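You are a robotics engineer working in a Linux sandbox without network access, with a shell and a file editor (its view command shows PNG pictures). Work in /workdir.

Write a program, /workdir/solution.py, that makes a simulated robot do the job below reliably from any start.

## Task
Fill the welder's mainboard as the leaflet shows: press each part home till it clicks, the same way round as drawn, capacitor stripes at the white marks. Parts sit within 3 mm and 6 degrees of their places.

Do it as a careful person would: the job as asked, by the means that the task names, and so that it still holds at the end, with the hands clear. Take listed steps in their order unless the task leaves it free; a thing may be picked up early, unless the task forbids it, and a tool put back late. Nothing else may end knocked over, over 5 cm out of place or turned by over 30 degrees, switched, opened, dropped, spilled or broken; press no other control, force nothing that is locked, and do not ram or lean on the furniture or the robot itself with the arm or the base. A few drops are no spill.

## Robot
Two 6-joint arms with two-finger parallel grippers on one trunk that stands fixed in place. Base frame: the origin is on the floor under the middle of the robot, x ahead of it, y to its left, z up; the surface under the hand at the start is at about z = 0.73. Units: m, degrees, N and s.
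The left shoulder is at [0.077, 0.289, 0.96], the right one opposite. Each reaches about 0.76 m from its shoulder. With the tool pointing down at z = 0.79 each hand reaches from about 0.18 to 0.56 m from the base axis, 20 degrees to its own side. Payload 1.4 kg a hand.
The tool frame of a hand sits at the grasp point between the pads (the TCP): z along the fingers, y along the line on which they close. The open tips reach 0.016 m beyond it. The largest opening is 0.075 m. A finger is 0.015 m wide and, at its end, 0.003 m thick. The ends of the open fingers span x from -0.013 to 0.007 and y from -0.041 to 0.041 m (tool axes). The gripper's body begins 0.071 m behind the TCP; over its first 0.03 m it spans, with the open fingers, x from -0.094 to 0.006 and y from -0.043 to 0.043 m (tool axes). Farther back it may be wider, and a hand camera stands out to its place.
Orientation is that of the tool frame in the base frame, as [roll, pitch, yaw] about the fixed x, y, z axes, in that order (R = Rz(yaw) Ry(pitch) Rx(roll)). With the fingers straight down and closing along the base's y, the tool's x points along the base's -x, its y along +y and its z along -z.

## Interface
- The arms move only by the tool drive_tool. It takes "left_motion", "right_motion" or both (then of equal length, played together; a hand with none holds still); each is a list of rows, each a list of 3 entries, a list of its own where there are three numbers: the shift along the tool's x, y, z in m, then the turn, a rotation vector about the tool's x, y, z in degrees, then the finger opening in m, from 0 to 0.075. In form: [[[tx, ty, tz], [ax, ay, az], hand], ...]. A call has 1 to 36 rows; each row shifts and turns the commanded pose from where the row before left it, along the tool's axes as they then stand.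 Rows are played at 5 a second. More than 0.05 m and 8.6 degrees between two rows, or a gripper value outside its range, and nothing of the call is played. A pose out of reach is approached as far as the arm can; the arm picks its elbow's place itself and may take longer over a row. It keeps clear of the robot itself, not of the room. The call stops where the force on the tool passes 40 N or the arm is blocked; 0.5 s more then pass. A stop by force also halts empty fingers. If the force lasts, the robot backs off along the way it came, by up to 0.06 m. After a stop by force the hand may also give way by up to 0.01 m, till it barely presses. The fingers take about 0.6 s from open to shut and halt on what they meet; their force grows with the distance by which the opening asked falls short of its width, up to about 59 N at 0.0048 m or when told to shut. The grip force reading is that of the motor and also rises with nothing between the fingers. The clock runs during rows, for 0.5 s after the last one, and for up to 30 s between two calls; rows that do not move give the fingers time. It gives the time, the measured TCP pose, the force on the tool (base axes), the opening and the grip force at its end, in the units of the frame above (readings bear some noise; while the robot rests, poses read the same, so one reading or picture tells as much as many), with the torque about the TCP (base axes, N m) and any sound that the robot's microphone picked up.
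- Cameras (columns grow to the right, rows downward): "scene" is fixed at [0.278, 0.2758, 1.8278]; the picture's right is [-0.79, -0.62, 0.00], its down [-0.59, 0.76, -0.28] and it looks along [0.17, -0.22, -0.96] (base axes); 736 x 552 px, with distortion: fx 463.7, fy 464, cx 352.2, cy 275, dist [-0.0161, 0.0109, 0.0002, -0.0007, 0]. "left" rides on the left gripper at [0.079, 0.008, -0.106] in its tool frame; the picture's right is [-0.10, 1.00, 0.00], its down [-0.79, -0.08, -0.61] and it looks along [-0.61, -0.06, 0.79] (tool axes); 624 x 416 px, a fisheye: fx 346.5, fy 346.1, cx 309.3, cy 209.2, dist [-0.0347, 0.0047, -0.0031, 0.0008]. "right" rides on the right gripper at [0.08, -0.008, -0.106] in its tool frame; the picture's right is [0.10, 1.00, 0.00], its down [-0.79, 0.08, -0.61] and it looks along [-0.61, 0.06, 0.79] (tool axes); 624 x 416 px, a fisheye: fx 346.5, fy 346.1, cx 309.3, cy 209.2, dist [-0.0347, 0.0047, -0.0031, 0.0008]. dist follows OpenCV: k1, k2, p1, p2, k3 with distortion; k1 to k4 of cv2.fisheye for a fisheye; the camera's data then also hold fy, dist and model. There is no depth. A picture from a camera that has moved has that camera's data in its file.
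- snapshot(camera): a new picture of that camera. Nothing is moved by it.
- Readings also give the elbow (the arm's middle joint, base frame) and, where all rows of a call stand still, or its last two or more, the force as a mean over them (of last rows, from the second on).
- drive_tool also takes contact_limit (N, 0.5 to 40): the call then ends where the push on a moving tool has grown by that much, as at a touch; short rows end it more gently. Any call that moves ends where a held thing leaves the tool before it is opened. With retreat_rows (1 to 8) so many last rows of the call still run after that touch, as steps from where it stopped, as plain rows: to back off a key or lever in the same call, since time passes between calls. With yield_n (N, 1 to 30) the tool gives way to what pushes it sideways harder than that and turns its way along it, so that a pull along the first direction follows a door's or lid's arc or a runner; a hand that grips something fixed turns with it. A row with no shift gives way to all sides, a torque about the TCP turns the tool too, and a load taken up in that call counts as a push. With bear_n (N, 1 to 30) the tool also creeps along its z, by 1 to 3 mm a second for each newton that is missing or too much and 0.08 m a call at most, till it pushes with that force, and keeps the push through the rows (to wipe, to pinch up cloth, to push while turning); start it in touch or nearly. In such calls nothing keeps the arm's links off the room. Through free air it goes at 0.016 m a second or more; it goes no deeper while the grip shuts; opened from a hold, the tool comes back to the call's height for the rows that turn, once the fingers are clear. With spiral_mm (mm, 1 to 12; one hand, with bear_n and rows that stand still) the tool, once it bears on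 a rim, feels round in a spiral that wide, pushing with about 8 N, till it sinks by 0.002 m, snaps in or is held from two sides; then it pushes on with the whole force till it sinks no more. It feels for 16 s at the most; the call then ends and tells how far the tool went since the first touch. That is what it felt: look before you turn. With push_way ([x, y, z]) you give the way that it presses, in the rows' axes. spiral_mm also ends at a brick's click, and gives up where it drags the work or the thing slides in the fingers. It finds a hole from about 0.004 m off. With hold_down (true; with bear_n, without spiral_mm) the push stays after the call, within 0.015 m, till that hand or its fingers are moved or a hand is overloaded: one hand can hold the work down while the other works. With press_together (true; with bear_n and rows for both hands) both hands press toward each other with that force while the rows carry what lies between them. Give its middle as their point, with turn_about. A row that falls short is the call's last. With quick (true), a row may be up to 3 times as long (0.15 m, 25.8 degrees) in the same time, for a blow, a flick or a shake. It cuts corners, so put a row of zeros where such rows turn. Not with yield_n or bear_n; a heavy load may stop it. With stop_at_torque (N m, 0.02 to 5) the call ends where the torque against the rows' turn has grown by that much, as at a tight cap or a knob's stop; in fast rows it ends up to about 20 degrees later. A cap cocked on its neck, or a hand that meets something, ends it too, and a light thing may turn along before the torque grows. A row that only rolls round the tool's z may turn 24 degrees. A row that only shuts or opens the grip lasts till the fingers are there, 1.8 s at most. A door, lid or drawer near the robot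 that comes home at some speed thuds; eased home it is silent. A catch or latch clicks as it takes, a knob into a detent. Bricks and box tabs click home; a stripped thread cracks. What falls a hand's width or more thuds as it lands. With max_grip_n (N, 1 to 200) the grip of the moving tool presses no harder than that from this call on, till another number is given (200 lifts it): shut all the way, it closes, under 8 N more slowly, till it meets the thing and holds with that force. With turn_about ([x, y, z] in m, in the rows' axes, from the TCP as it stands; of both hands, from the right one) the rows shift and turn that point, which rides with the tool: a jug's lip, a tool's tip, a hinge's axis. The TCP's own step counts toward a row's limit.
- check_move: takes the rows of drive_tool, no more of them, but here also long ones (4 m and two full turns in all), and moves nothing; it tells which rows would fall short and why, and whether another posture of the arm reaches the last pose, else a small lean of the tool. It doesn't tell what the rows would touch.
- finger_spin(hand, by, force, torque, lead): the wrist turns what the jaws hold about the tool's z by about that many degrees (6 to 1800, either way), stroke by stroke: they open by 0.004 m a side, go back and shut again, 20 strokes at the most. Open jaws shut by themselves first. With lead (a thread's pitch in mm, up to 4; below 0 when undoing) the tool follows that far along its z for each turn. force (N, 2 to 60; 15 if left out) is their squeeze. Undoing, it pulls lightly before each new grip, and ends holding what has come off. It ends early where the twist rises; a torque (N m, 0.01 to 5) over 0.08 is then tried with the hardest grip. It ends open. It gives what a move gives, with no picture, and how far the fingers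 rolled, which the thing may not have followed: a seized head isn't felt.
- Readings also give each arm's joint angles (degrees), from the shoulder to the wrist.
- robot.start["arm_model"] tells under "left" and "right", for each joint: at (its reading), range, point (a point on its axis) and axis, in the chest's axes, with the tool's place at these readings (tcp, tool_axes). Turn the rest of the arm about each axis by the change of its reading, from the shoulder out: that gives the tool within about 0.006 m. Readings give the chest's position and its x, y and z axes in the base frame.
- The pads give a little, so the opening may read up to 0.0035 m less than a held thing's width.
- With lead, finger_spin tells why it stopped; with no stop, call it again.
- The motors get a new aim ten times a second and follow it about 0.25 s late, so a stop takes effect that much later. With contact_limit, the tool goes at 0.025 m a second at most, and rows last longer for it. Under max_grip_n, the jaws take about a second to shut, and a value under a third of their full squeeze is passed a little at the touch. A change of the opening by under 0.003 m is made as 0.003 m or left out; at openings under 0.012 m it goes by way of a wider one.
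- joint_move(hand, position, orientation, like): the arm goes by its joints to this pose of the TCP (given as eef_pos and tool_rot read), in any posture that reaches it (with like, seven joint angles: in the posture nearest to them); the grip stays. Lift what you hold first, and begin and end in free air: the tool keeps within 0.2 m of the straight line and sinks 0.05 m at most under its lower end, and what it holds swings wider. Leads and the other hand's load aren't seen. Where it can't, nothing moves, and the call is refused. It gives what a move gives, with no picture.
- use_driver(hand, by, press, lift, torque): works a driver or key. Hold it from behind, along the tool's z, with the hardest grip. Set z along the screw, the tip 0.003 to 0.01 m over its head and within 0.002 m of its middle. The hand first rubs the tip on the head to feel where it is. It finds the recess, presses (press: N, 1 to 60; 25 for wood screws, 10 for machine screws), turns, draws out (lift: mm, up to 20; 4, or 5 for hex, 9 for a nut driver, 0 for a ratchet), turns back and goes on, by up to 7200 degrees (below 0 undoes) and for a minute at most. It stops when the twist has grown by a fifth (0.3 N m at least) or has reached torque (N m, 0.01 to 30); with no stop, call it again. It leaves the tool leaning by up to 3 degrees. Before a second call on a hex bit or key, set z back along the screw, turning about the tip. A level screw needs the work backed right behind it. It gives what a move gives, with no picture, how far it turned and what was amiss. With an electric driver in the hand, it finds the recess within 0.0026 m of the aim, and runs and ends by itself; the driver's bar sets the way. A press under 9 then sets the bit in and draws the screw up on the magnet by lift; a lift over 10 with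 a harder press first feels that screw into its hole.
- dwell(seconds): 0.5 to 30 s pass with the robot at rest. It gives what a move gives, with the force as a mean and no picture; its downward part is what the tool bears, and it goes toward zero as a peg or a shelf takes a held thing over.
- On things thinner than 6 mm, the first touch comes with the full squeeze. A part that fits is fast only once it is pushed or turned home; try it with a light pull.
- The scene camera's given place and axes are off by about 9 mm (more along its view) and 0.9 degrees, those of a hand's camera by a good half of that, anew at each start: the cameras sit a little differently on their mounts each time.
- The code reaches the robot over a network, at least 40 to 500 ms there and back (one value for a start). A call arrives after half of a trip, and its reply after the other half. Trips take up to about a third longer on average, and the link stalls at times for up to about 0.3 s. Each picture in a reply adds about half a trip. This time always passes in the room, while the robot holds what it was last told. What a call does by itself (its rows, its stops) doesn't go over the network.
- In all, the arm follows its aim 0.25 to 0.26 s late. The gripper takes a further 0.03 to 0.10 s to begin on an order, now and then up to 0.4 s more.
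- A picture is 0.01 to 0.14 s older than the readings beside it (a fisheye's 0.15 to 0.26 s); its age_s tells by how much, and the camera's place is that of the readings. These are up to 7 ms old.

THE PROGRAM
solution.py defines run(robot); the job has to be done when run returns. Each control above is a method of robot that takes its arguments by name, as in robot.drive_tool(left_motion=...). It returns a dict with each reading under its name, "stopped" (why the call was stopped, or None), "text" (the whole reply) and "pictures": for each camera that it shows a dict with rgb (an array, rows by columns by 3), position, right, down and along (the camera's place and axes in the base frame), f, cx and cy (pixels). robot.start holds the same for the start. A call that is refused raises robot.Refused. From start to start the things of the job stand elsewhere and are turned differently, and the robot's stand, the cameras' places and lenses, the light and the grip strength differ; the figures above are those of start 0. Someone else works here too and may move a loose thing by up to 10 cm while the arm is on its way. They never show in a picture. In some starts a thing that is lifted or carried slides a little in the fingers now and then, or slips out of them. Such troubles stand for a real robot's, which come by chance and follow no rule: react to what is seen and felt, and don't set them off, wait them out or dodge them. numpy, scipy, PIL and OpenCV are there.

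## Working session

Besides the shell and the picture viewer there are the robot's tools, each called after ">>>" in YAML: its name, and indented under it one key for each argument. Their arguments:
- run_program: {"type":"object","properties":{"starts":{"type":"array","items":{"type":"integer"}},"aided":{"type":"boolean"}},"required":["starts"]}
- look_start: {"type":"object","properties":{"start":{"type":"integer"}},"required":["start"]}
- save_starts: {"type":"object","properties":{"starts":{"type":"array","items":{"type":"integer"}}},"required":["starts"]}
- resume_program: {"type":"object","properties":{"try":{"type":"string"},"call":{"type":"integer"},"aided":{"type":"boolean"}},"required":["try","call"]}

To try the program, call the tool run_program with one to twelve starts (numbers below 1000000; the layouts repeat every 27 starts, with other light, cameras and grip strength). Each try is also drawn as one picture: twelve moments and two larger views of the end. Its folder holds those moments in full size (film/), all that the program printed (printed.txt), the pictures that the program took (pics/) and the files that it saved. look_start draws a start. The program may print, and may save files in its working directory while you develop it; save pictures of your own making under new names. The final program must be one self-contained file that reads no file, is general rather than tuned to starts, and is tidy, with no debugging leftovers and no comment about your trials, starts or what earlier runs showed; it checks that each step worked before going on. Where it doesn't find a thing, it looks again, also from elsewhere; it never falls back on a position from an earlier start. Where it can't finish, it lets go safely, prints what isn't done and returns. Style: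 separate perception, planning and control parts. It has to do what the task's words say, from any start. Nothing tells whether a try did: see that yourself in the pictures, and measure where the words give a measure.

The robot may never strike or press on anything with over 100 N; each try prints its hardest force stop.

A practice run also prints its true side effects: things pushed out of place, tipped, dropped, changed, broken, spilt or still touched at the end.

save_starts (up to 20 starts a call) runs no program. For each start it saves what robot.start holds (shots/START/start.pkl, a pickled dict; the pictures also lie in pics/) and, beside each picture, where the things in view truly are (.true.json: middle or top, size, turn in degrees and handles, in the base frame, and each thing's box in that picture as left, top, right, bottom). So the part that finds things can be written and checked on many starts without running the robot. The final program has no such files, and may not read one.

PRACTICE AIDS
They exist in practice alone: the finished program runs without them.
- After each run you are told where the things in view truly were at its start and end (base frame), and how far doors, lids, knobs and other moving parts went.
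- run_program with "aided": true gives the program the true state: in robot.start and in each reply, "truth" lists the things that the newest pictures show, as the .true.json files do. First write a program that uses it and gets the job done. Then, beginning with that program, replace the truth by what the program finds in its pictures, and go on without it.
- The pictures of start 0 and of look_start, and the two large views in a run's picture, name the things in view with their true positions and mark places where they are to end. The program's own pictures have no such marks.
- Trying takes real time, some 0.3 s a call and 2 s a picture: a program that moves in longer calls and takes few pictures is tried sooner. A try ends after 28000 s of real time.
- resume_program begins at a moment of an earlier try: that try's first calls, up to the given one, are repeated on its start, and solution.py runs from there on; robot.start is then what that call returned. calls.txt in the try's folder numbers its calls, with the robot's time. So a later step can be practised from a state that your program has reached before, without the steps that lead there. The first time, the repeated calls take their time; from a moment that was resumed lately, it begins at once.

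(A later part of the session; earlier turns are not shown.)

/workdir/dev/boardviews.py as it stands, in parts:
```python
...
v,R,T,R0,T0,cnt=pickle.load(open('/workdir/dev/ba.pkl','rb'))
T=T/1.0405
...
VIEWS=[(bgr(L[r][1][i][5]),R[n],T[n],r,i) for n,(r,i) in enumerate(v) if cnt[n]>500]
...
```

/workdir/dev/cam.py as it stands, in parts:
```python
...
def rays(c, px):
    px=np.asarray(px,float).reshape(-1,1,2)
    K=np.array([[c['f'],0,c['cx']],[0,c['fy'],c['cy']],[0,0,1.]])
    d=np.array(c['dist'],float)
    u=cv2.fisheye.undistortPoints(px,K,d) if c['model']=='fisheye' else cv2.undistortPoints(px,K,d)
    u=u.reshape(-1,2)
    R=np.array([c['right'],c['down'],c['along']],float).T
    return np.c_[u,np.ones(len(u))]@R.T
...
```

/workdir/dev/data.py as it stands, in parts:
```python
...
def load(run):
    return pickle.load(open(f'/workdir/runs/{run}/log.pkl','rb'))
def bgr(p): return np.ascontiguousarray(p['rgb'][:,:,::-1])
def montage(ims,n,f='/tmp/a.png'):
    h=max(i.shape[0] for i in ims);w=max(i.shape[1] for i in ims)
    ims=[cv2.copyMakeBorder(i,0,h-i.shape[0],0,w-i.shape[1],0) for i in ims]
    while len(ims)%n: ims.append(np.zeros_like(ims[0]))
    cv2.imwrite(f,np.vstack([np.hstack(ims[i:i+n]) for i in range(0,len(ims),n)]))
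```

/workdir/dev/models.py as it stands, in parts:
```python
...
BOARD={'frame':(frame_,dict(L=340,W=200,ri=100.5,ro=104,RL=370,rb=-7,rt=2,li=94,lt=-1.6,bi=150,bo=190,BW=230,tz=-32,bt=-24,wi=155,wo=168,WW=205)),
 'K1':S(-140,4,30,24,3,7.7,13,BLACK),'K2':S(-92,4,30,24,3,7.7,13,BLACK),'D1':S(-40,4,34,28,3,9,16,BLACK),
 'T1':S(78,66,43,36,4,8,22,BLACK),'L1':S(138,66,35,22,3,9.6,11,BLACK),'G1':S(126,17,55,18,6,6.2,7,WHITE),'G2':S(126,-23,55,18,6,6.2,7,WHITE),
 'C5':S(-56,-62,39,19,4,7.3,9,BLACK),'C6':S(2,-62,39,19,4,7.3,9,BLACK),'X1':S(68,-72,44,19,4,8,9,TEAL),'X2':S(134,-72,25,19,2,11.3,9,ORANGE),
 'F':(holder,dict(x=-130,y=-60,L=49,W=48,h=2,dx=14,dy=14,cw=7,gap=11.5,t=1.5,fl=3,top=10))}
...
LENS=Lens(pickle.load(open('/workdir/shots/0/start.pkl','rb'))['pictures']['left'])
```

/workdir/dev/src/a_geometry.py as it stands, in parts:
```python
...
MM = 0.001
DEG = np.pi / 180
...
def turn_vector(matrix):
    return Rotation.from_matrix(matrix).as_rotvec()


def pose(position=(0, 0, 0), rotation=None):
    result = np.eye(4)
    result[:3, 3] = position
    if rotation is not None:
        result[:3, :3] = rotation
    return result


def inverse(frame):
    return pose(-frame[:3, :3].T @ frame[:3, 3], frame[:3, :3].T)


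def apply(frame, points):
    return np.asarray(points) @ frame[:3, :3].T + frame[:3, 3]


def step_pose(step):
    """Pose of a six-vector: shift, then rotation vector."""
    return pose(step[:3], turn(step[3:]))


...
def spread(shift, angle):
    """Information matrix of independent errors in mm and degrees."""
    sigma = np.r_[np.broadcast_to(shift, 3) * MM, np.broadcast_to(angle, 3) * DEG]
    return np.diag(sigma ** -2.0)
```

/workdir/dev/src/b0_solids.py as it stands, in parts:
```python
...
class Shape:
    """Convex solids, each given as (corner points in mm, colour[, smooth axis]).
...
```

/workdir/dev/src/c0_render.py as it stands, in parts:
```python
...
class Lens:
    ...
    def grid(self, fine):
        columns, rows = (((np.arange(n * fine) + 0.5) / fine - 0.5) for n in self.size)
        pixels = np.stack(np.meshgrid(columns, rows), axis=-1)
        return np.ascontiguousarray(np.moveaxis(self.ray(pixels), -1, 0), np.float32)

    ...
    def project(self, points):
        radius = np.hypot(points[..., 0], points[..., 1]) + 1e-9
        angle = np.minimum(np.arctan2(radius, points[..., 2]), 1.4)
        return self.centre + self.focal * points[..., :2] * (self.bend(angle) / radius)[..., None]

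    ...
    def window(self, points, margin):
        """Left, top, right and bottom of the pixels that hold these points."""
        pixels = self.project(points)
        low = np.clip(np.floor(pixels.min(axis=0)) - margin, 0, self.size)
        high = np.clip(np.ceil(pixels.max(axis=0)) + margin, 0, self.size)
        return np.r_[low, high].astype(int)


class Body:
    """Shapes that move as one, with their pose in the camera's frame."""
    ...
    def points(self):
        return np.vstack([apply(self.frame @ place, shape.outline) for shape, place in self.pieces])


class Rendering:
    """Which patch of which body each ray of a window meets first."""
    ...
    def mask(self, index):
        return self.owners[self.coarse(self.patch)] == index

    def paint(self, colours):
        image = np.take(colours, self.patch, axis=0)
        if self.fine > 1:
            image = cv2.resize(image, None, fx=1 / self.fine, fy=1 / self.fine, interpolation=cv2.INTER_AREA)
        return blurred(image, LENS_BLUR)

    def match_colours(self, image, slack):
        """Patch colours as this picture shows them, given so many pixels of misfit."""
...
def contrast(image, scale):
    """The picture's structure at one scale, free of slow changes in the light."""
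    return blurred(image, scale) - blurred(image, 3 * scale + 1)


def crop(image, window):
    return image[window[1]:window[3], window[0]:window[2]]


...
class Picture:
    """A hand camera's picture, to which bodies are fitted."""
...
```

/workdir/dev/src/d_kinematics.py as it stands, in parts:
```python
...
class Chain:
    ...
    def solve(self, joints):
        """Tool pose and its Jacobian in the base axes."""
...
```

```bash
cd /workdir/dev; cat src/d_kinematics.py models.py lib.py data.py boardviews.py mk.sh exp1.py
```

```text
# --------------------------------------------------------------- Arm model

JOINTS = [0, 1, 3, 4, 5, 6]
ELBOW_MIN = 25 * DEG


class Chain:
    """Forward and inverse kinematics of one arm, as its motors read."""

    def __init__(self, start, hand):
        model = start["arm_model"][hand]
        chest = pose(start["chest position"], np.array(start["chest axes"]).T)
        self.zero = np.radians(model["at"])[JOINTS]
        self.limits = np.radians(model["range"])[JOINTS].T
        self.limits[0, 2] = ELBOW_MIN
        self.points = apply(chest, np.array(model["point"])[JOINTS])
        axes = np.array(model["axis"])[JOINTS] @ chest[:3, :3].T
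        self.axes = axes / np.linalg.norm(axes, axis=1, keepdims=True)
        tool = chest @ pose(model["tcp"], np.array(model["tool_axes"]).T)
        self.tool = pose(tool[:3, 3], turn(turn_vector(tool[:3, :3])))

    def solve(self, joints):
        """Tool pose and its Jacobian in the base axes."""
        frame, axes, points = np.eye(4), [], []
        for axis, point, angle in zip(self.axes, self.points, joints - self.zero):
            axes.append(frame[:3, :3] @ axis)
            points.append(apply(frame, point))
            rotation = turn(axis * angle)
            frame = frame @ pose(point - rotation @ point, rotation)
        frame = frame @ self.tool
        axes = np.array(axes)
        return frame, np.vstack([np.cross(axes, frame[:3, 3] - points).T, axes.T])

    def forward(self, joints):
        return self.solve(joints)[0]

    def reach(self, goal, joints):
        """Joints nearest to the goal pose, and how far they miss it."""
        weight = np.array([1, 1, 1, 0.3, 0.3, 0.3])
        for _ in range(30):
            frame, jacobian = self.solve(joints)
            error = weight * pose_error(frame, goal)
            jacobian = weight[:, None] * jacobian
            step = np.linalg.solve(jacobian.T @ jacobian + 1e-5 * np.eye(6), jacobian.T @ error)
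            step *= min(1.0, 0.4 / max(np.abs(step).max(), 1e-9))
            moved = np.clip(joints + step, *self.limits)
            if np.abs(moved - joints).max() < 1e-5:
                break
            joints = moved
        return joints, np.linalg.norm(error)

    def read(self, reply, hand):
        """Joint angles refined by the finer reading of the tool's pose."""
        joints = np.radians(reply[hand + "_joint angles"])[JOINTS]
        rotation = Rotation.from_euler("xyz", reply[hand + "_tool_rot"], degrees=True)
        frame, jacobian = self.solve(joints)
        error = pose_error(frame, pose(reply[hand + "_eef_pos"], rotation.as_matrix()))
        weight = spread(0.08, 0.05)
        normal = jacobian.T @ weight @ jacobian + np.eye(6) / (0.04 * DEG) ** 2
        return joints + np.linalg.solve(normal, jacobian.T @ weight @ error)


def pose_error(frame, goal):
    """Shift and turn from a pose to a goal, in the base axes."""
    return np.r_[goal[:3, 3] - frame[:3, 3], turn_vector(goal[:3, :3] @ frame[:3, :3].T)]
# parametric models for fitting
from lib import *
MAT=(125,160,195);PCB=(45,135,70);BLACK=(50,50,48);FLOOR=(85,85,88);GOLD=(170,135,60);WHITE=(215,215,210);METAL=(195,195,195);NAVY=(60,80,120);COPPER=(170,85,35)
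TEAL=(45,150,145);ORANGE=(205,105,40);YELLOW=(210,175,40);BLUE=(45,60,115);RED=(175,50,45);BRASS=(190,160,75);AMBER=(200,185,125);GREY=(70,70,70)
import lib; lib.MAT=MAT
def socket(p,colour,n):
    x,y=p['x'],p['y']
    return walls(x,y,p['L']-2*p['t'],p['W']-2*p['t'],p['t'],0,p['h'],colour)+[block(x,y,p['L']-2*p['t'],p['W']-2*p['t'],0,.3,FLOOR)]+[block(x+o,y,p['cw'],p['cl'],0,.5,GOLD) for o in row(n,p['pitch'])]
def S(x,y,L,W,n,pitch,cl,col): return (lambda p:socket(p,col,n)),dict(x=x,y=y,L=L,W=W,t=2.5,h=5,cw=3,cl=cl,pitch=pitch)
def ring(p):
    x,y=p['x'],p['y']
    return collar(x,y,p['D']-2*p['t'],p['t'],p['h'],BLACK)+[block(x,y-p['my'],p['mw'],p['ml'],0,.1,WHITE),block(x,y-p['ty'],p['tw'],p['tl'],p['t0'],p['t1'],WHITE)]
def holder(p):
    x,y=p['x'],p['y'];o=[block(x,y,p['L'],p['W'],0,p['h'],BLACK)]
    for a in(-1,1):
        for b in(-1,1):
            cx,cy=x+a*p['dx'],y+b*p['dy']
            o+=[block(cx,cy,p['cw'],p['gap'],p['h'],p['fl'],COPPER)]+[block(cx,cy+s*(p['gap']+p['t'])/2,p['cw'],p['t'],p['h'],p['top'],COPPER) for s in(-1,1)]
    return o
def frame_(p):
    o=[block(0,0,p['L'],p['W'],-1.6,0,PCB)]
    for s in(-1,1):
        o+=[block(0,s*(p['ri']+p['ro'])/2,p['RL'],p['ro']-p['ri'],p['rb'],p['rt'],METAL),block(0,s*(p['li']+p['ri'])/2,p['RL'],p['ri']-p['li'],p['rb'],p['lt'],METAL)]
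        o+=[block(s*(p['bi']+p['bo'])/2,0,p['bo']-p['bi'],p['BW'],p['tz'],p['bt'],NAVY),block(s*(p['wi']+p['wo'])/2,0,p['wo']-p['wi'],p['WW'],p['bt'],p['rb'],NAVY)]
    return o
BOARD={'frame':(frame_,dict(L=340,W=200,ri=100.5,ro=104,RL=370,rb=-7,rt=2,li=94,lt=-1.6,bi=150,bo=190,BW=230,tz=-32,bt=-24,wi=155,wo=168,WW=205)),
 'K1':S(-140,4,30,24,3,7.7,13,BLACK),'K2':S(-92,4,30,24,3,7.7,13,BLACK),'D1':S(-40,4,34,28,3,9,16,BLACK),
 'T1':S(78,66,43,36,4,8,22,BLACK),'L1':S(138,66,35,22,3,9.6,11,BLACK),'G1':S(126,17,55,18,6,6.2,7,WHITE),'G2':S(126,-23,55,18,6,6.2,7,WHITE),
 'C5':S(-56,-62,39,19,4,7.3,9,BLACK),'C6':S(2,-62,39,19,4,7.3,9,BLACK),'X1':S(68,-72,44,19,4,8,9,TEAL),'X2':S(134,-72,25,19,2,11.3,9,ORANGE),
 'F':(holder,dict(x=-130,y=-60,L=49,W=48,h=2,dx=14,dy=14,cw=7,gap=11.5,t=1.5,fl=3,top=10))}
for i,x in enumerate((-138,-86,-34,18)): BOARD['C%d'%(i+1)]=(ring,dict(x=x,y=66,D=41.5,t=2.5,h=5,my=26,mw=12,ml=8,ty=20,tw=12,tl=2,t0=.5,t1=5.3))
for i,x in enumerate((12,60)): BOARD['Q%d'%(i+1)]=(lambda p:[block(p['x'],p['y'],p['L'],p['W'],0,p['h'],BLACK)],dict(x=x,y=4,L=16,W=5,h=22))
def show(pic,bodies,window=None,zoomf=1,match=True):
    w=np.array([0,0,624,416]) if window is None else window
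    v=Rendering(pic.lens,bodies,w,pic.up,2); im=crop(pic.image,w)
    m=v.paint(v.match_colours(im,1) if match else v.colours)
    big=lambda a:cv2.resize(np.clip(a,0,255).astype(np.uint8)[::-1,::-1,::-1],None,fx=zoomf,fy=zoomf,interpolation=cv2.INTER_CUBIC)
    o=big(im).copy(); P=cv2.resize(v.patch[::-1,::-1].astype(np.float32),o.shape[1::-1],interpolation=cv2.INTER_NEAREST)
    e=np.zeros(P.shape,bool); e[1:]|=P[1:]!=P[:-1]; e[:,1:]|=P[:,1:]!=P[:,:-1]
    o[e]=(o[e]*0.4+np.array([255,0,255])*0.6)
    return big(im),big(m),o
LENS=Lens(pickle.load(open('/workdir/shots/0/start.pkl','rb'))['pictures']['left'])
import glob,pickle,sys
for _f in sorted(glob.glob('/workdir/dev/src/*.py')): exec(compile(open(_f).read(),_f,'exec'))
from data import *
np.set_printoptions(precision=2,suppress=True,linewidth=220)
import pickle,numpy as np,cv2
def load(run):
    return pickle.load(open(f'/workdir/runs/{run}/log.pkl','rb'))
def bgr(p): return np.ascontiguousarray(p['rgb'][:,:,::-1])
def montage(ims,n,f='/tmp/a.png'):
    h=max(i.shape[0] for i in ims);w=max(i.shape[1] for i in ims)
    ims=[cv2.copyMakeBorder(i,0,h-i.shape[0],0,w-i.shape[1],0) for i in ims]
    while len(ims)%n: ims.append(np.zeros_like(ims[0]))
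    cv2.imwrite(f,np.vstack([np.hstack(ims[i:i+n]) for i in range(0,len(ims),n)]))
from sfm import *
v,R,T,R0,T0,cnt=pickle.load(open('/workdir/dev/ba.pkl','rb'))
T=T/1.0405
s=0.00022*1.042/1.0405
c=np.array([0.655*1.042/1.0405-639.5*s,0.215*1.042/1.0405-874.5*s,0])
Rb=Rot.from_euler('z',-90+0.62,degrees=True).as_matrix()
R=Rb.T@R; T=(T-c)@Rb
L={r:load(r) for r in set(r for r,i in v)}
VIEWS=[(bgr(L[r][1][i][5]),R[n],T[n],r,i) for n,(r,i) in enumerate(v) if cnt[n]>500]
def zoom(im,R,t,X,half=0.035,W=460):
    z=X-t; d=np.linalg.norm(z); z=z/d; x=np.cross(z,[0,0,1]); x/=np.linalg.norm(x); y=np.cross(z,x)
    g=np.linspace(-half,half,W); P=X+g[None,:,None]*x+g[:,None,None]*y
    uv=proj((P-t)@R).astype(np.float32)
    return cv2.remap(im,uv[...,0],uv[...,1],cv2.INTER_LANCZOS4)
if __name__=='__main__':
    ims=[]
    for X in ((-130,-60),(-138,66),(12,4),(126,-23),(134,-72),(-56,-62)):
        X=np.array([*X,4])/1000
        c=[]
        for im,R_,t,r,i in VIEWS:
            uv=proj((X-t)@R_)
            if 60<uv[0]<560 and 40<uv[1]<130: c.append((np.linalg.norm(X-t),(t[2]/np.linalg.norm(X-t)),im,R_,t))
        c.sort(key=lambda a:a[0]); c=c[:8]
        a=c[0]; b=min(c[1:],key=lambda a:a[1])
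        for k in (a,b): ims.append(zoom(*k[2:],X))
    montage(ims,4)
#!/bin/bash
# usage: mk.sh files...  -> solution.py
cd /workdir/dev; cat "$@" > ../solution.py; python3 -m py_compile ../solution.py
import pickle
class A0:
    def __init__(s,robot,h):
        s.robot,s.h=robot,h; s.chain=Chain(robot.start,h); s.open=0.075; s.log=[]
        s.band=np.radians([[-.42,-2.4,-1.3,-1.1,-1.0,-.88],[.42,1.7,1.1,1.1,1.0,.88]])
        s.q=s.chain.read(robot.start,h); s.tag=''
    def note(s,r):
        s.r=r; s.q=s.chain.read(r,s.h); s.log.append((s.tag,s.cmd.copy(),s.q.copy(),{a:b for a,b in r.items() if a not in('pictures','truth')}))
    def jump(s,T):
        s.cmd,e=s.chain.reach(T,s.q); assert e<1e-3,e
        s.robot.joint_move(hand=s.h,position=T[:3,3].tolist(),orientation=Rotation.from_matrix(T[:3,:3]).as_euler('xyz',degrees=True).tolist())
        s.note(s.robot.dwell(seconds=0.6))
    def send(s,cmds,**kw):
        rows=[];T=s.chain.forward(s.cmd)
        for c in cmds:
            N=s.chain.forward(c); d=step_between(T,N); n=int(max(np.linalg.norm(d[:3])/.048,np.linalg.norm(d[3:])/(8*DEG)))+1
            for i in range(n):
                M=blend(T,N,1/(n-i)); d=step_between(T,M); T=M
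                rows.append([d[:3].tolist(),np.degrees(d[3:]).tolist(),s.open])
        s.cmd=cmds[-1].copy(); s.note(s.robot.drive_tool(**{s.h+'_motion':rows},**kw))
    def servo(s,goal,n=3,hold=1):
        for i in range(n):
            q0=s.q.copy(); qd,_=s.chain.reach(goal,s.q); d=qd-s.q
            mv=np.abs(d)>np.radians([.015,.03,.04,.05,.05,.1]); side=(d>0).astype(int)
            c=np.where(mv,qd+s.band[side,range(6)],s.cmd)
            s.send([c]*(1+hold))
            ok=mv&((s.q-q0)*np.sign(d)>0.25*DEG)
            s.band[side,range(6)]+=np.where(ok,0.6*(s.cmd-s.q-s.band[side,range(6)]),0)
            s.log[-1]=s.log[-1]+(goal,)
    def pic(s,cam=None):
        p=s.robot.snapshot(camera=cam or s.h)['pictures'][cam or s.h]; PICS.append((s.tag,cam or s.h,s.h,s.cmd.copy(),s.q.copy(),s.r[s.h+'_opening'],p))
PICS=[]
def run(robot):
    try: body(robot)
    finally: pickle.dump((robot.start,PICS,{h:a.log for h,a in AR.items()}),open('log.pkl','wb'))
AR={}
def body(robot):
    rng=np.random.default_rng(1)
    L,R=AR['left'],AR['right']=A0(robot,'left'),A0(robot,'right')
    L.jump(tool_pose((.3,.42,.9)));R.jump(tool_pose((.28,-.45,.9)))
    for a in (L,R):
        a.tag='finger'
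        for o in (.075,.05,.025,0):
            a.open=o; a.send([a.cmd]*5); a.pic()
        a.open=.075; a.send([a.cmd])
    L.tag='side'
    R.jump(tool_pose((.33,-.07,.94),75*DEG,35*DEG))
    for yaw,z in ((-15,.93),(-15,.86),(-100,.90),(60,.90)):
        L.jump(tool_pose((.36,.13,z),yaw*DEG)); L.pic('right')
    R.jump(tool_pose((.28,-.45,.9)))
    L.jump(tool_pose((.50,.12,.9),0,12*DEG))
    L.tag='pre'; L.send([L.q+L.band[0]-1.5*DEG]*3); L.tag='backlash'; L.pic()
    for side,sg in ((1,1),(0,-1)):
        q0=L.q.copy()
        for f,d in ((0,0),(.6,0),(1,0),(1,.15),(1,.3),(1,.5),(1,.8),(1,1.2)):
            L.send([q0+L.band[side]*f+sg*d*DEG]*3); L.pic()
    T0=tool_pose((.58,.06,.86),0,33*DEG); L.tag='pre'; L.jump(T0); L.servo(T0); L.tag='servo'
    for i in range(12):
        L.servo(shifted(T0,rng.normal(size=3)*MM*(3 if i<6 else 1)),3,hold=1)
    L.tag='pre'; L.jump(tool_pose((.3,.3,.9),0,25*DEG)); L.open=0
    for z in (.86,.82,.78,.76): L.servo(tool_pose((.27,.3,z),0,0),1,2)
    L.tag='touch'
    for z in np.arange(.757,.725,-.003): L.servo(tool_pose((.27,.3,z),0,0),1,1); L.band=np.radians([[-.42,-2.4,-1.3,-1.1,-1.0,-.88],[.42,1.7,1.1,1.1,1.0,.88]])
    L.tag='push'; q0=L.q.copy(); J=L.chain.solve(q0)[1]; K=np.array([80,80,80,10,10,10.])
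    for F in ((0,0,-5),(0,0,-10),(0,0,-20),(0,0,-28),(5,0,-25),(-5,0,-25),(0,5,-25),(0,-5,-25),(0,0,-10),(0,0,0)):
        L.send([q0+J[:3].T@F/K]*3)
    L.tag='up'; L.servo(tool_pose((.27,.3,.79),0,0),2)
    L.tag='limit'; L.send([L.chain.reach(tool_pose((.27,.3,.70)),L.q)[0]],contact_limit=6)
    L.send([L.cmd]*3)
    L.tag='after'; c=L.chain.reach(shifted(L.chain.forward(L.cmd),(0,0,.08)),L.cmd)[0]; L.send([c]*3)
```

View /workdir/start0/pics/000_scene.png

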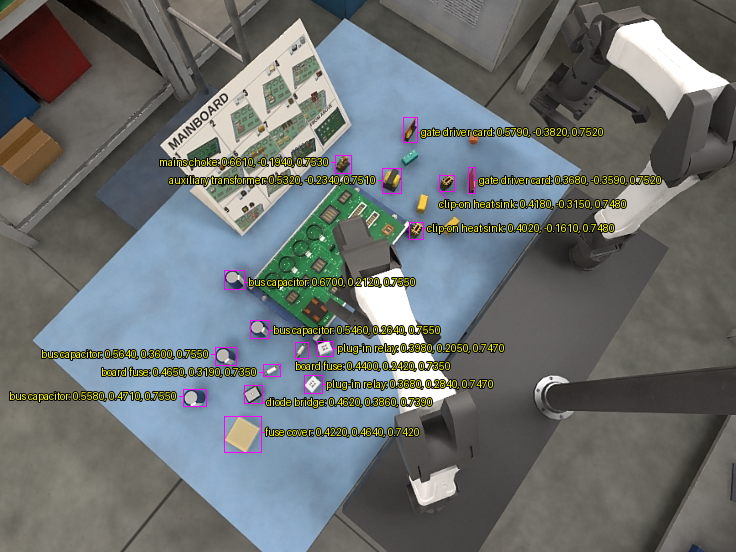

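View /workdir/dev/ortho.png

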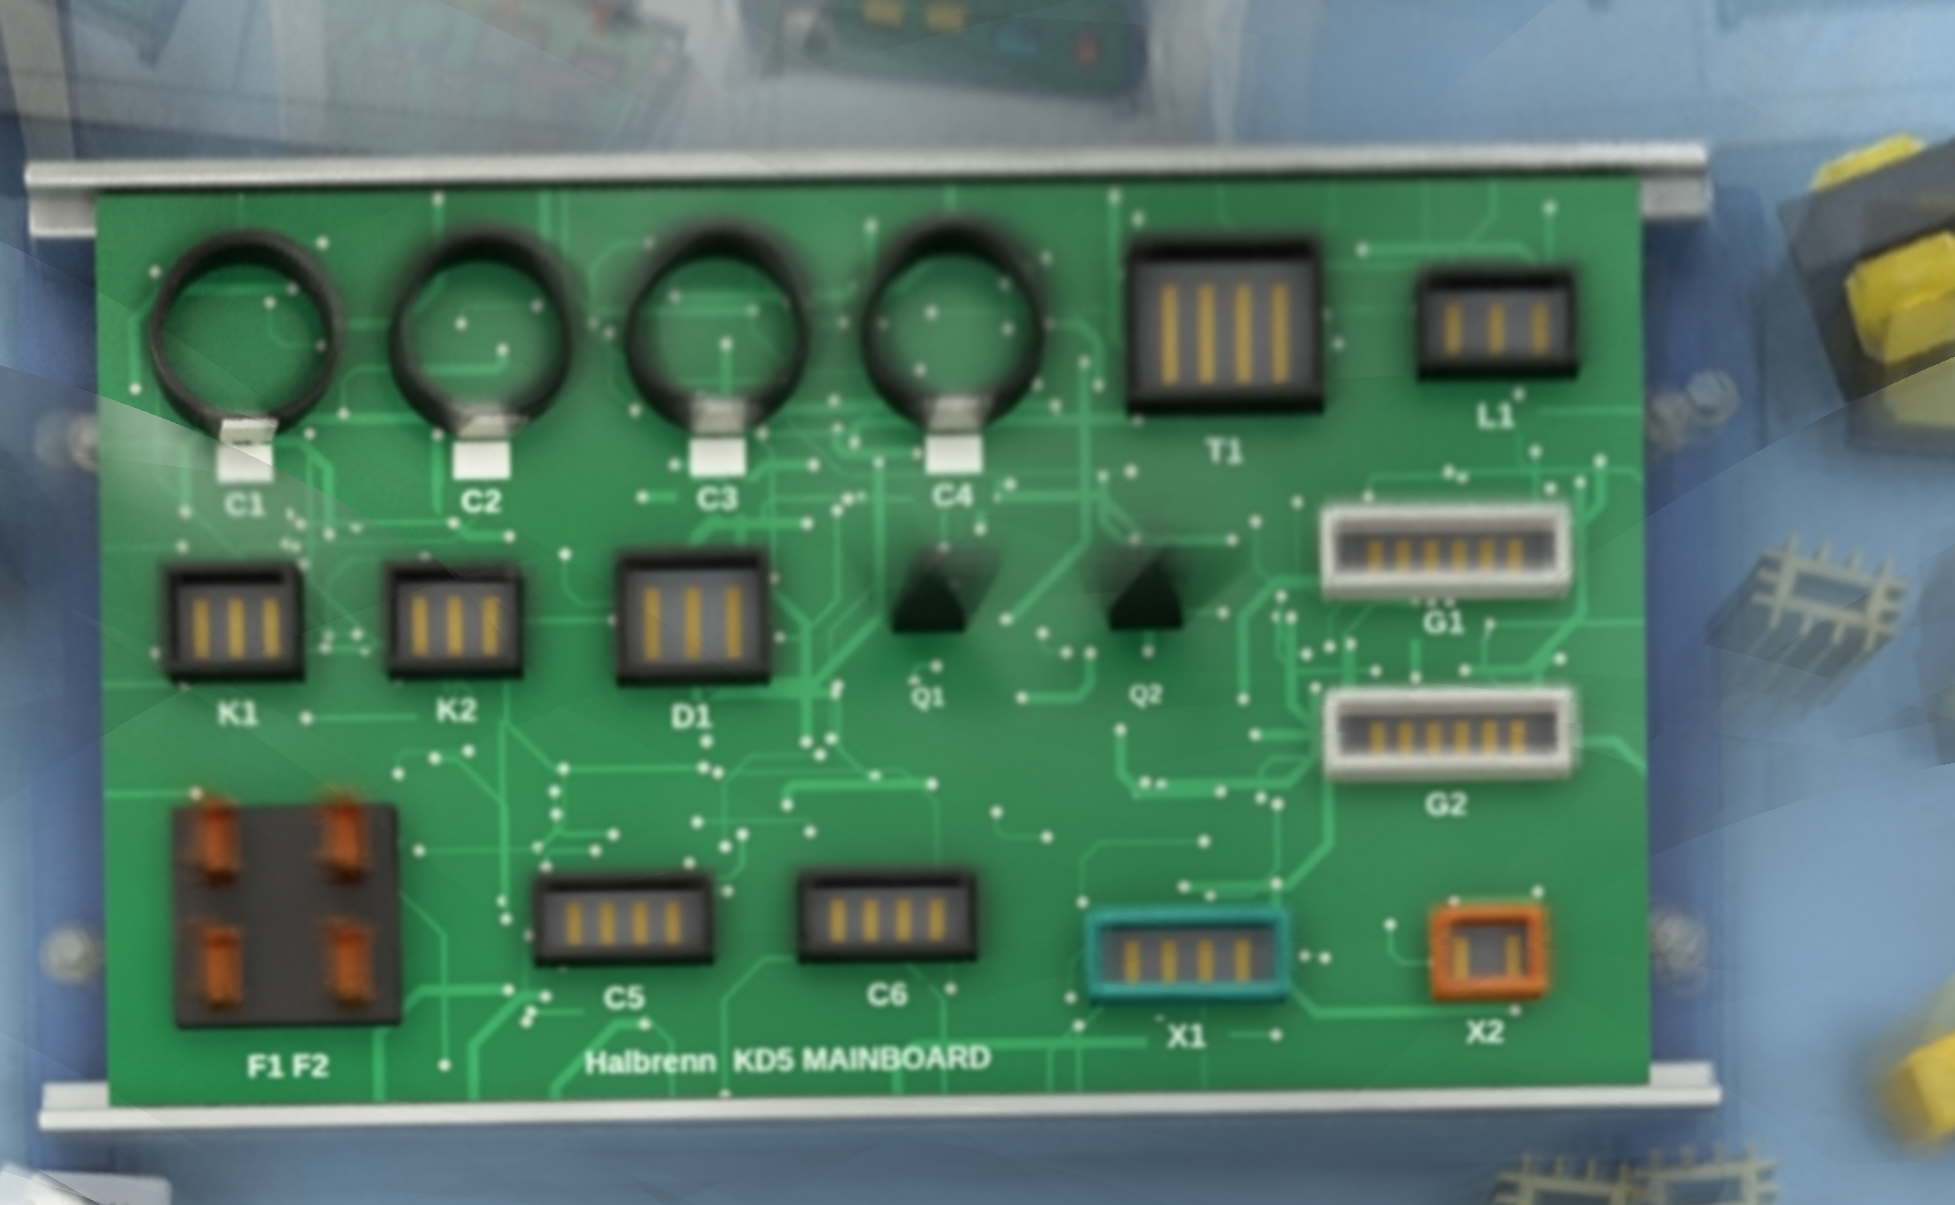

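```bash
cd /workdir/dev; cat > pfit.py <<'E'
# generic parametric model fitter (finite differences over many views)
from models import *
LENS.rays[3]=LENS.grid(3)
def presid(pic,bodies,idx,window,cols=None,scale=0.8):
    v=Rendering(pic.lens,bodies,window,pic.up,3)
    im=crop(pic.image,window)
    if cols is None: cols=v.match_colours(im,1.0)
    if len(cols)!=len(v.colours): return None,None,None
    return v,cols,contrast(v.paint(cols),scale)
def pstep(build,p,views,keys,h=0.25,sig=3.0,p0=None,posefree=None,scale=0.8,verbose=False):
    """views: list of (pic, others(list of Body), frame). one GN step"""
    n=len(keys); H=np.eye(n)/sig**2; p0=p0 or p; g=np.array([(p0[k]-p[k])/sig**2 for k in keys]); 
    base=Shape(build(p)); var=[]
    for k in keys:
        var.append([Shape(build({**p,k:p[k]+s*h})) for s in(1,-1)])
    cost=0;N=0
    for pic,others,frame in views:
        mk=lambda sh,f=frame:[Body([(sh,np.eye(4))],f)]+others
        w=pic.lens.window(mk(base)[0].points(),8)
        if (w[2:]-w[:2]).min()<14: continue
        v,cols,m=presid(pic,mk(base),0,w,scale=scale)
        near=cv2.dilate(v.mask(0).astype(np.uint8),np.ones((5,5),np.uint8))>0
        near[:2]=near[-2:]=False;near[:,:2]=near[:,-2:]=False
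        if near.sum()<50: continue
        r=(contrast(crop(pic.image,w),scale)-m)[near]
        J=[]
        for a,b in var:
            ma,mb=presid(pic,mk(a),0,w,cols,scale)[2],presid(pic,mk(b),0,w,cols,scale)[2]
            J.append(np.zeros_like(r) if ma is None or mb is None else (ma-mb)[near]/(2*h))
        if posefree is not None:
            for i in range(6):
                d=np.zeros(6); d[i]=h*MM if i<3 else 0.6*DEG
                ma,mb=[presid(pic,mk(base,frame@step_pose(s*d)),0,w,cols,scale)[2] for s in(1,-1)]
                J.append((ma-mb)[near]/(2*d[i]))
        J=np.stack(J,-1); wt=1/(9+(r**2).sum(1)*.3+0.05*(m[near]**2).sum(1))/12
        Jw=(J*wt[:,None,None]).reshape(-1,J.shape[-1]); h_=Jw.T@J.reshape(-1,J.shape[-1]); g_=Jw.T@r.ravel()
        if posefree is not None:
            B=np.linalg.inv(h_[n:,n:]+posefree); g_=g_[:n]-h_[:n,n:]@B@g_[n:]; h_=h_[:n,:n]-h_[:n,n:]@B@h_[n:,:n]
        H+=h_; g+=g_; cost+=np.log1p((r**2).sum(1)/30).sum();N+=len(r)
    d=np.linalg.solve(H,g); d=np.clip(d*1.3,-1.5,1.5); sd=np.sqrt(np.diag(np.linalg.inv(H)))
    q={**p,**{k:p[k]+x for k,x in zip(keys,d)}}
    return q,dict(zip(keys,sd)),cost/max(N,1)
def fmt(p,sd=None): return ' '.join(f"{k}={v:.2f}"+(f"~{sd[k]:.2f}" if sd and k in sd and sd[k]>.15 else '') for k,v in p.items())
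E
cat > fitboard.py <<'E'
from pfit import *
from boardviews import VIEWS
import time,os
P={k:dict(v[1]) for k,v in BOARD.items()}
P['frame'].update(bi=165,bo=195,wi=160,wo=172)
if os.path.exists('boardP.pkl'): P,FR=pickle.load(open('boardP.pkl','rb'))
else: FR=[inverse(pose(t,R)) for im,R,t,r,i in VIEWS]
pics=[Picture(LENS,im[:,:,::-1],f[:3,2]) for (im,*_),f in zip(VIEWS,FR)]
def shapes(): return {k:Shape(BOARD[k][0](P[k])) for k in P}
if __name__=='__main__':
  for it in range(int(sys.argv[1])):
    sh=shapes(); t=time.time()
    for n,pic in enumerate(pics):
        b=[Body([(s,np.eye(4)) for k,s in sh.items() if k!='frame'],FR[n]),Body([(sh['frame'],np.eye(4))],FR[n])]
        F0=inverse(pose(VIEWS[n][2],VIEWS[n][1]))
        f=pic.fit(b,0,spread(1,.5),(1.5,1)); FR[n]=f.frame
    for k in P:
        X=np.array([P[k].get('x',0),P[k].get('y',0),3])*MM
        c=[]
        for n,F in enumerate(FR):
            x=apply(F,X);uv=LENS.project(x)
            if (40<uv[0]<584 and 25<uv[1]<150) or (k=='frame'): c.append((np.linalg.norm(x),n))
        c=[n for d,n in sorted(c)]; c=c[::6] if k=='frame' else c[:8]+c[8:32:3]
        views=[(pics[n],[Body([(s,np.eye(4)) for j,s in sh.items() if j!=k and (j=='frame' or k=='frame' or abs(P[j]['x']-P[k]['x'])<70)],FR[n])],FR[n]) for n in c]
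        keys=[j for j in P[k] if j not in('tz',)]
        if k=='frame' and it%2: continue
        P[k],sd,cost=pstep(BOARD[k][0],P[k],views,keys,h=.5 if k=='frame' else .25,sig=8 if k=='frame' else 3)
        if it==int(sys.argv[1])-1 or k=='frame': print(k,len(views),round(cost,2),fmt(P[k],sd),flush=True)
    pickle.dump((P,FR),open('boardP.pkl','wb')); print('t',time.time()-t)
E
OMP_NUM_THREADS=1 timeout 570 python3 fitboard.py 2
```

```text
frame 19 1.6 L=340.07 W=199.54 ri=100.87 ro=104.20 RL=369.96 rb=-6.03 rt=1.79 li=94.41 lt=-2.33 bi=164.95 bo=195.06 BW=229.77 tz=-32.00 bt=-24.37 wi=159.91 wo=171.54 WW=204.58~0.17
t 72.63616037368774
K1 16 1.28 x=-139.85 y=3.96 L=29.70 W=24.01 t=2.37 h=4.90 cw=3.09 cl=12.26 pitch=7.62
K2 16 1.18 x=-91.91 y=4.04 L=29.86 W=24.10 t=2.47 h=4.91 cw=3.01 cl=12.25 pitch=7.62
D1 16 1.06 x=-40.01 y=4.07 L=33.89 W=27.89 t=2.43 h=4.99 cw=3.05 cl=15.14 pitch=8.91
T1 16 0.95 x=78.02 y=66.23 L=43.45 W=35.94 t=2.37 h=4.79 cw=2.95 cl=20.68 pitch=8.11
L1 13 1.18 x=138.02 y=66.29 L=35.43 W=22.07 t=2.32 h=4.87 cw=2.74 cl=10.69~0.24 pitch=9.55
G1 16 1.85 x=126.05 y=16.89 L=54.39 W=17.37 t=2.61 h=5.02 cw=2.87 cl=6.93 pitch=6.17
G2 16 1.9 x=126.02 y=-23.07 L=54.45 W=17.68 t=2.50 h=4.97 cw=2.95 cl=6.54 pitch=6.16
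C5 16 1.16 x=-55.94 y=-62.01 L=39.49 W=19.05 t=2.44 h=5.08 cw=2.95 cl=8.52 pitch=7.23
C6 16 1.01 x=1.96 y=-61.97 L=39.41 W=18.99 t=2.40 h=5.00 cw=3.01 cl=8.58 pitch=7.25
X1 16 1.36 x=67.83 y=-71.93 L=43.94 W=19.04 t=2.62 h=5.31 cw=3.06 cl=8.59 pitch=8.11
X2 16 1.57 x=133.93 y=-71.78 L=24.31 W=19.29 t=2.78 h=5.26 cw=3.02 cl=8.80 pitch=11.42
F 16 1.05 x=-130.00 y=-59.94 L=49.78 W=48.01 h=2.34 dx=14.04 dy=13.60 cw=6.80 gap=11.06 t=1.95 fl=4.47 top=10.91
C1 16 1.92 x=-137.98 y=65.93 D=41.69 t=2.76 h=5.55 my=25.58 mw=11.90 ml=7.59 ty=20.25 tw=11.35 tl=1.65 t0=0.95 t1=6.57
C2 16 1.79 x=-85.99 y=65.87 D=41.50 t=2.57 h=5.88 my=25.45 mw=12.07 ml=7.62 ty=20.14 tw=11.62 tl=1.48 t0=1.13 t1=6.70
C3 16 1.83 x=-34.04 y=65.85 D=41.50 t=2.58 h=5.77 my=25.39 mw=11.98 ml=7.67 ty=20.18 tw=11.54 tl=1.44 t0=1.11 t1=6.69
C4 16 1.86 x=17.96 y=66.00 D=41.40 t=2.59 h=5.76 my=25.65 mw=12.26 ml=7.86 ty=20.17 tw=11.52 tl=1.17 t0=0.98 t1=6.48
Q1 16 1.3 x=11.98 y=3.90 L=15.71 W=4.88 h=21.61
Q2 16 1.08 x=59.93 y=3.96 L=15.70 W=4.84 h=21.51
t 25.417552709579468
```

```bash
cd /workdir/dev; (OMP_NUM_THREADS=1 python3 fitboard.py 4 > fitboard.txt 2>&1 &) ; cat > /tmp/v.py <<'E'
import sys; sys.path.insert(0,'/workdir/dev')
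from lib import *
st,P,logs=load('007_start0')
ims=[]
for t,cam,h,cmd,q,o,p in P:
    if t=='finger' and (h=='left' or o<.01 or o>.07): ims.append(bgr(p)[::-1,::-1]); print(h,o)
montage(ims,2)
E
python3 /tmp/v.py
```

```text
left 0.075
left 0.0499
left 0.0251
left 0.0
right 0.075
right 0.0
```

View /tmp/a.png

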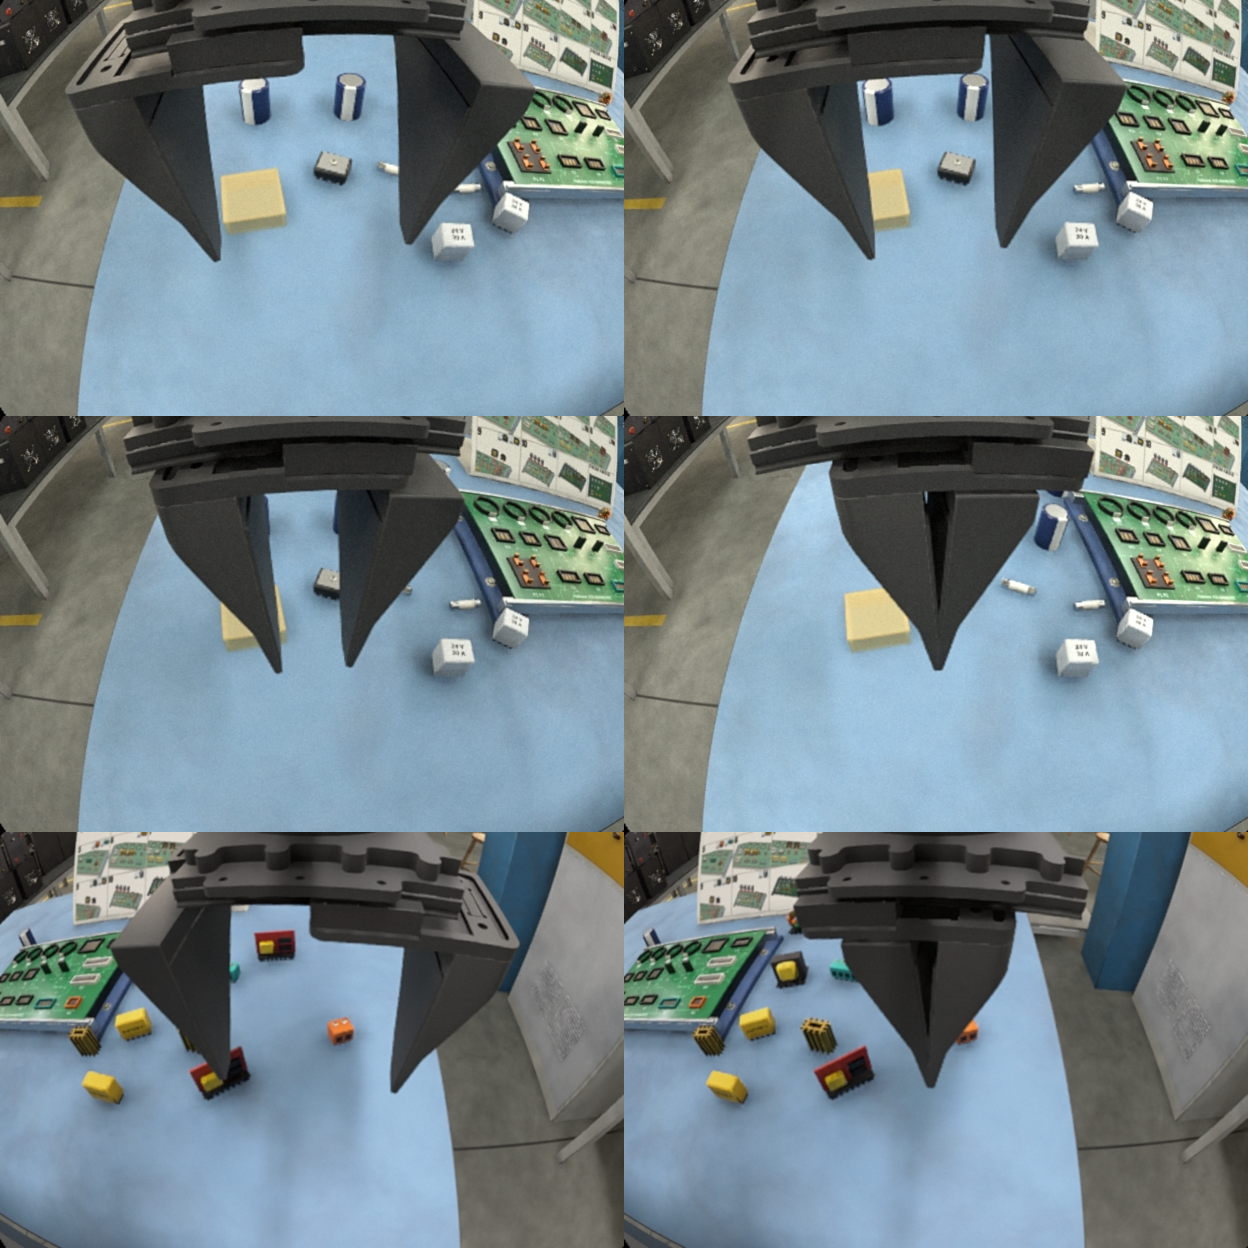

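```bash
cd /workdir/dev; cat > /tmp/v.py <<'E'
import sys; sys.path.insert(0,'/workdir/dev')
from lib import *
st,P,logs=load('007_start2')
ims=[]
for t,cam,h,cmd,q,o,p in P:
    if t=='side': ims.append(cv2.resize(bgr(p)[::-1,::-1][30:330,130:500],None,fx=1.9,fy=1.9,interpolation=cv2.INTER_CUBIC)); print(h,o)
montage(ims,2)
E
python3 /tmp/v.py
```

```text
left 0.0747
left 0.0747
left 0.0747
left 0.0747
```

View /tmp/a.png

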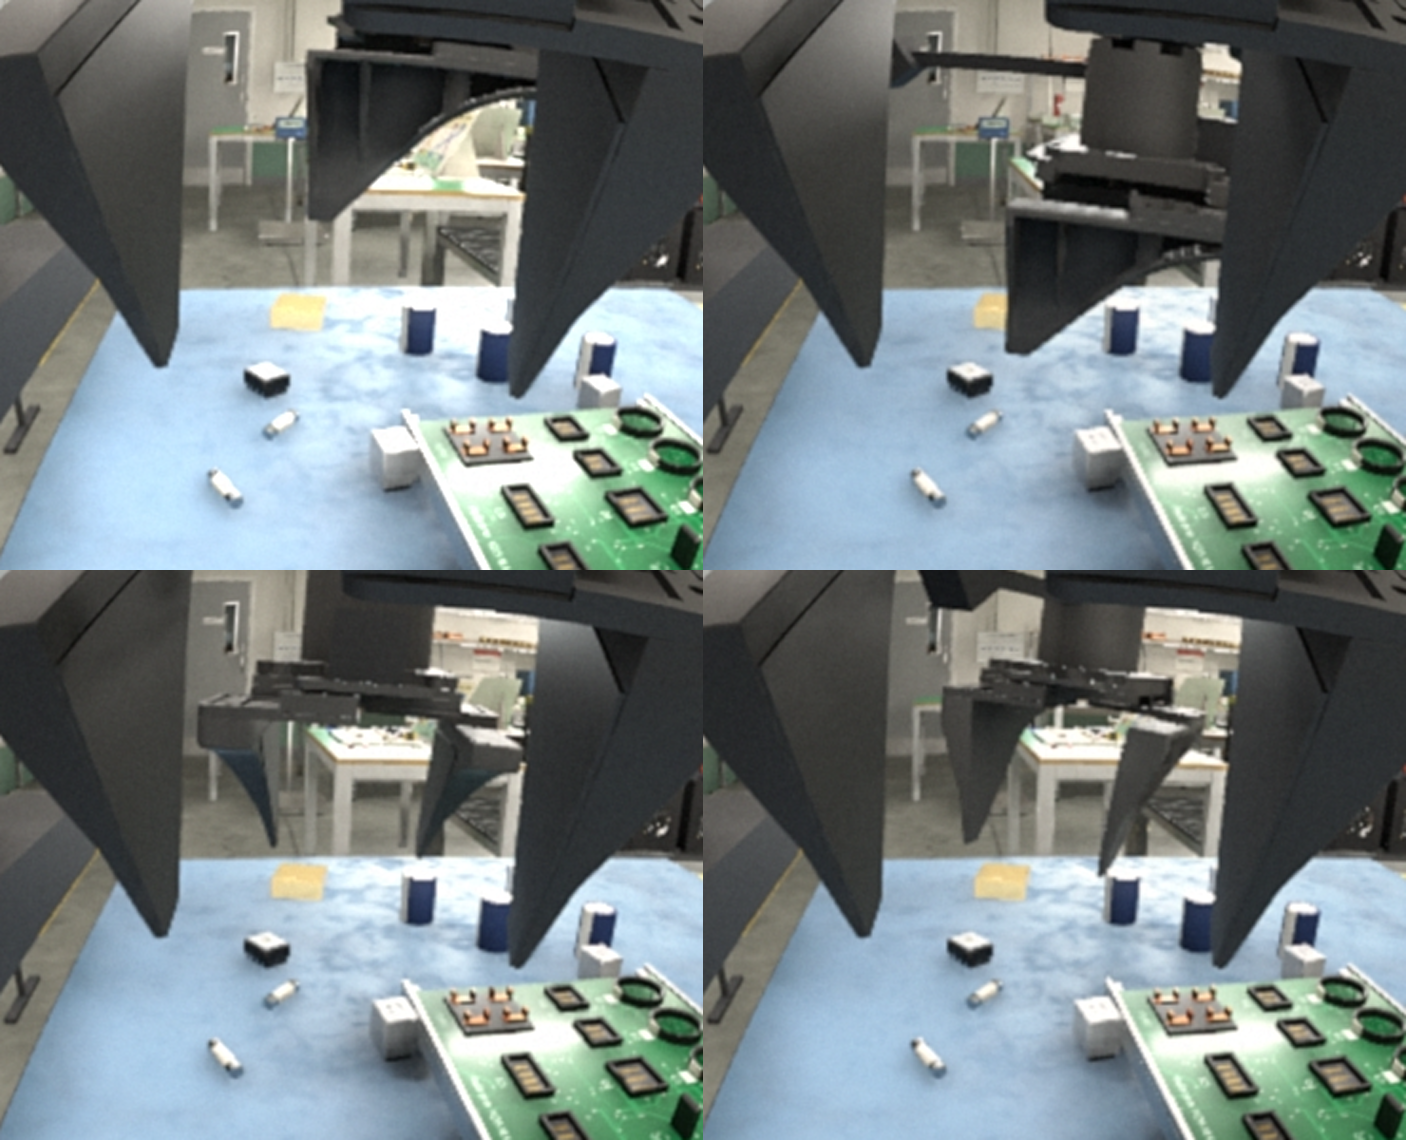

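```bash
cd /workdir/dev; cat fitboard.txt | tail -22; cat > /tmp/v.py <<'E'
import sys; sys.path.insert(0,'/workdir/dev')
from models import *
def tp(r,h): return pose(r[h+'_eef_pos'],Rotation.from_euler('xyz',r[h+'_tool_rot'],degrees=True).as_matrix())
def cp(p): return pose(p['position'],np.array([p['right'],p['down'],p['along']]).T)
for h in('left','right'):
  for s in (0,1,2):
    st=pickle.load(open(f'/workdir/shots/{s}/start.pkl','rb'))
    M=inverse(tp(st,h))@cp(st['pictures'][h]); print(h,s,M[:3,3]*1000,np.degrees(turn_vector(M[:3,:3])))
st,P,logs=load('007_start0'); M=inverse(tp(st,'left'))@cp(st['pictures']['left'])
def bp(x,y,ax,val):
    d=M[:3,:3]@LENS.ray(np.array([623.-x,415-y])); o=M[:3,3]*1000; return o+d*(val-o[ax])/d[ax]
for p in [(217,260),(185,222),(130,170),(76,117),(68,90),(138,95),(152,125),(172,77),(302,72),(302,30),(408,243),(432,210),(526,122),(533,88),(474,86),(462,122),(443,42),(462,33)]: print(p,bp(*p,0,6.5))
print()
for p,y in [((221,245),37.5),((212,160),37.5),((203,85),37.5),((400,230),-37.5),((399,120),-37.5),((395,36),-37.5)]: print(p,bp(*p,1,y))
print([k for k in st['pictures']['left']],[k for k in st])
E
python3 /tmp/v.py
```

```text
left 0 [  79.11    8.45 -106.26] [-28.46 -31.27  91.74]
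left 1 [  79.79    7.28 -106.33] [-28.51 -31.56  91.7 ]
left 2 [  78.65    7.11 -105.94] [-28.52 -31.36  91.64]
right 0 [  79.89   -7.67 -106.56] [-30.62 -27.64  81.02]
right 1 [  79.36   -8.12 -106.68] [-30.62 -27.88  81.03]
right 2 [  79.09   -7.72 -106.9 ] [-30.66 -27.67  81.07]
(217, 260) [ 6.5  43.16 20.92]
(185, 222) [ 6.5  48.56 -8.13]
(130, 170) [  6.5   58.85 -37.29]
(76, 117) [  6.5   68.14 -60.84]
(68, 90) [  6.5   66.55 -70.05]
(138, 95) [  6.5   46.21 -63.48]
(152, 125) [  6.5   45.39 -53.15]
(172, 77) [  6.5   35.71 -66.92]
(302, 72) [  6.5    4.25 -64.25]
(302, 30) [  6.5    4.03 -75.51]
(408, 243) [  6.5  -39.96  20.02]
(432, 210) [  6.5  -44.63  -3.4 ]
(526, 122) [  6.5  -68.47 -48.06]
(533, 88) [  6.5  -65.04 -61.72]
(474, 86) [  6.5  -42.97 -60.39]
(462, 122) [  6.5  -42.96 -47.19]
(443, 42) [  6.5  -30.16 -73.14]
(462, 33) [  6.5  -34.87 -76.25]

(221, 245) [ 9.18 37.5   4.77]
(212, 160) [-13.15  37.5  -18.9 ]
(203, 85) [-26.32  37.5  -43.84]
(400, 230) [  0.12 -37.5   18.81]
(399, 120) [-29.06 -37.5  -19.44]
(395, 36) [-49.56 -37.5  -48.91]
['position', 'right', 'down', 'along', 'f', 'cx', 'cy', 'fy', 'dist', 'model', 'age_s', 'rgb'] ['stopped', 'text', 'clock', 'left_eef_pos', 'left_tool_rot', 'left_force', 'left_ft_torque', 'left_opening', 'left_finger_force', 'left_joint angles', 'left_elbow', 'right_eef_pos', 'right_tool_rot', 'right_force', 'right_ft_torque', 'right_opening', 'right_finger_force', 'right_joint angles', 'right_elbow', 'chest position', 'chest axes', 'pictures', 'arm_model']
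```

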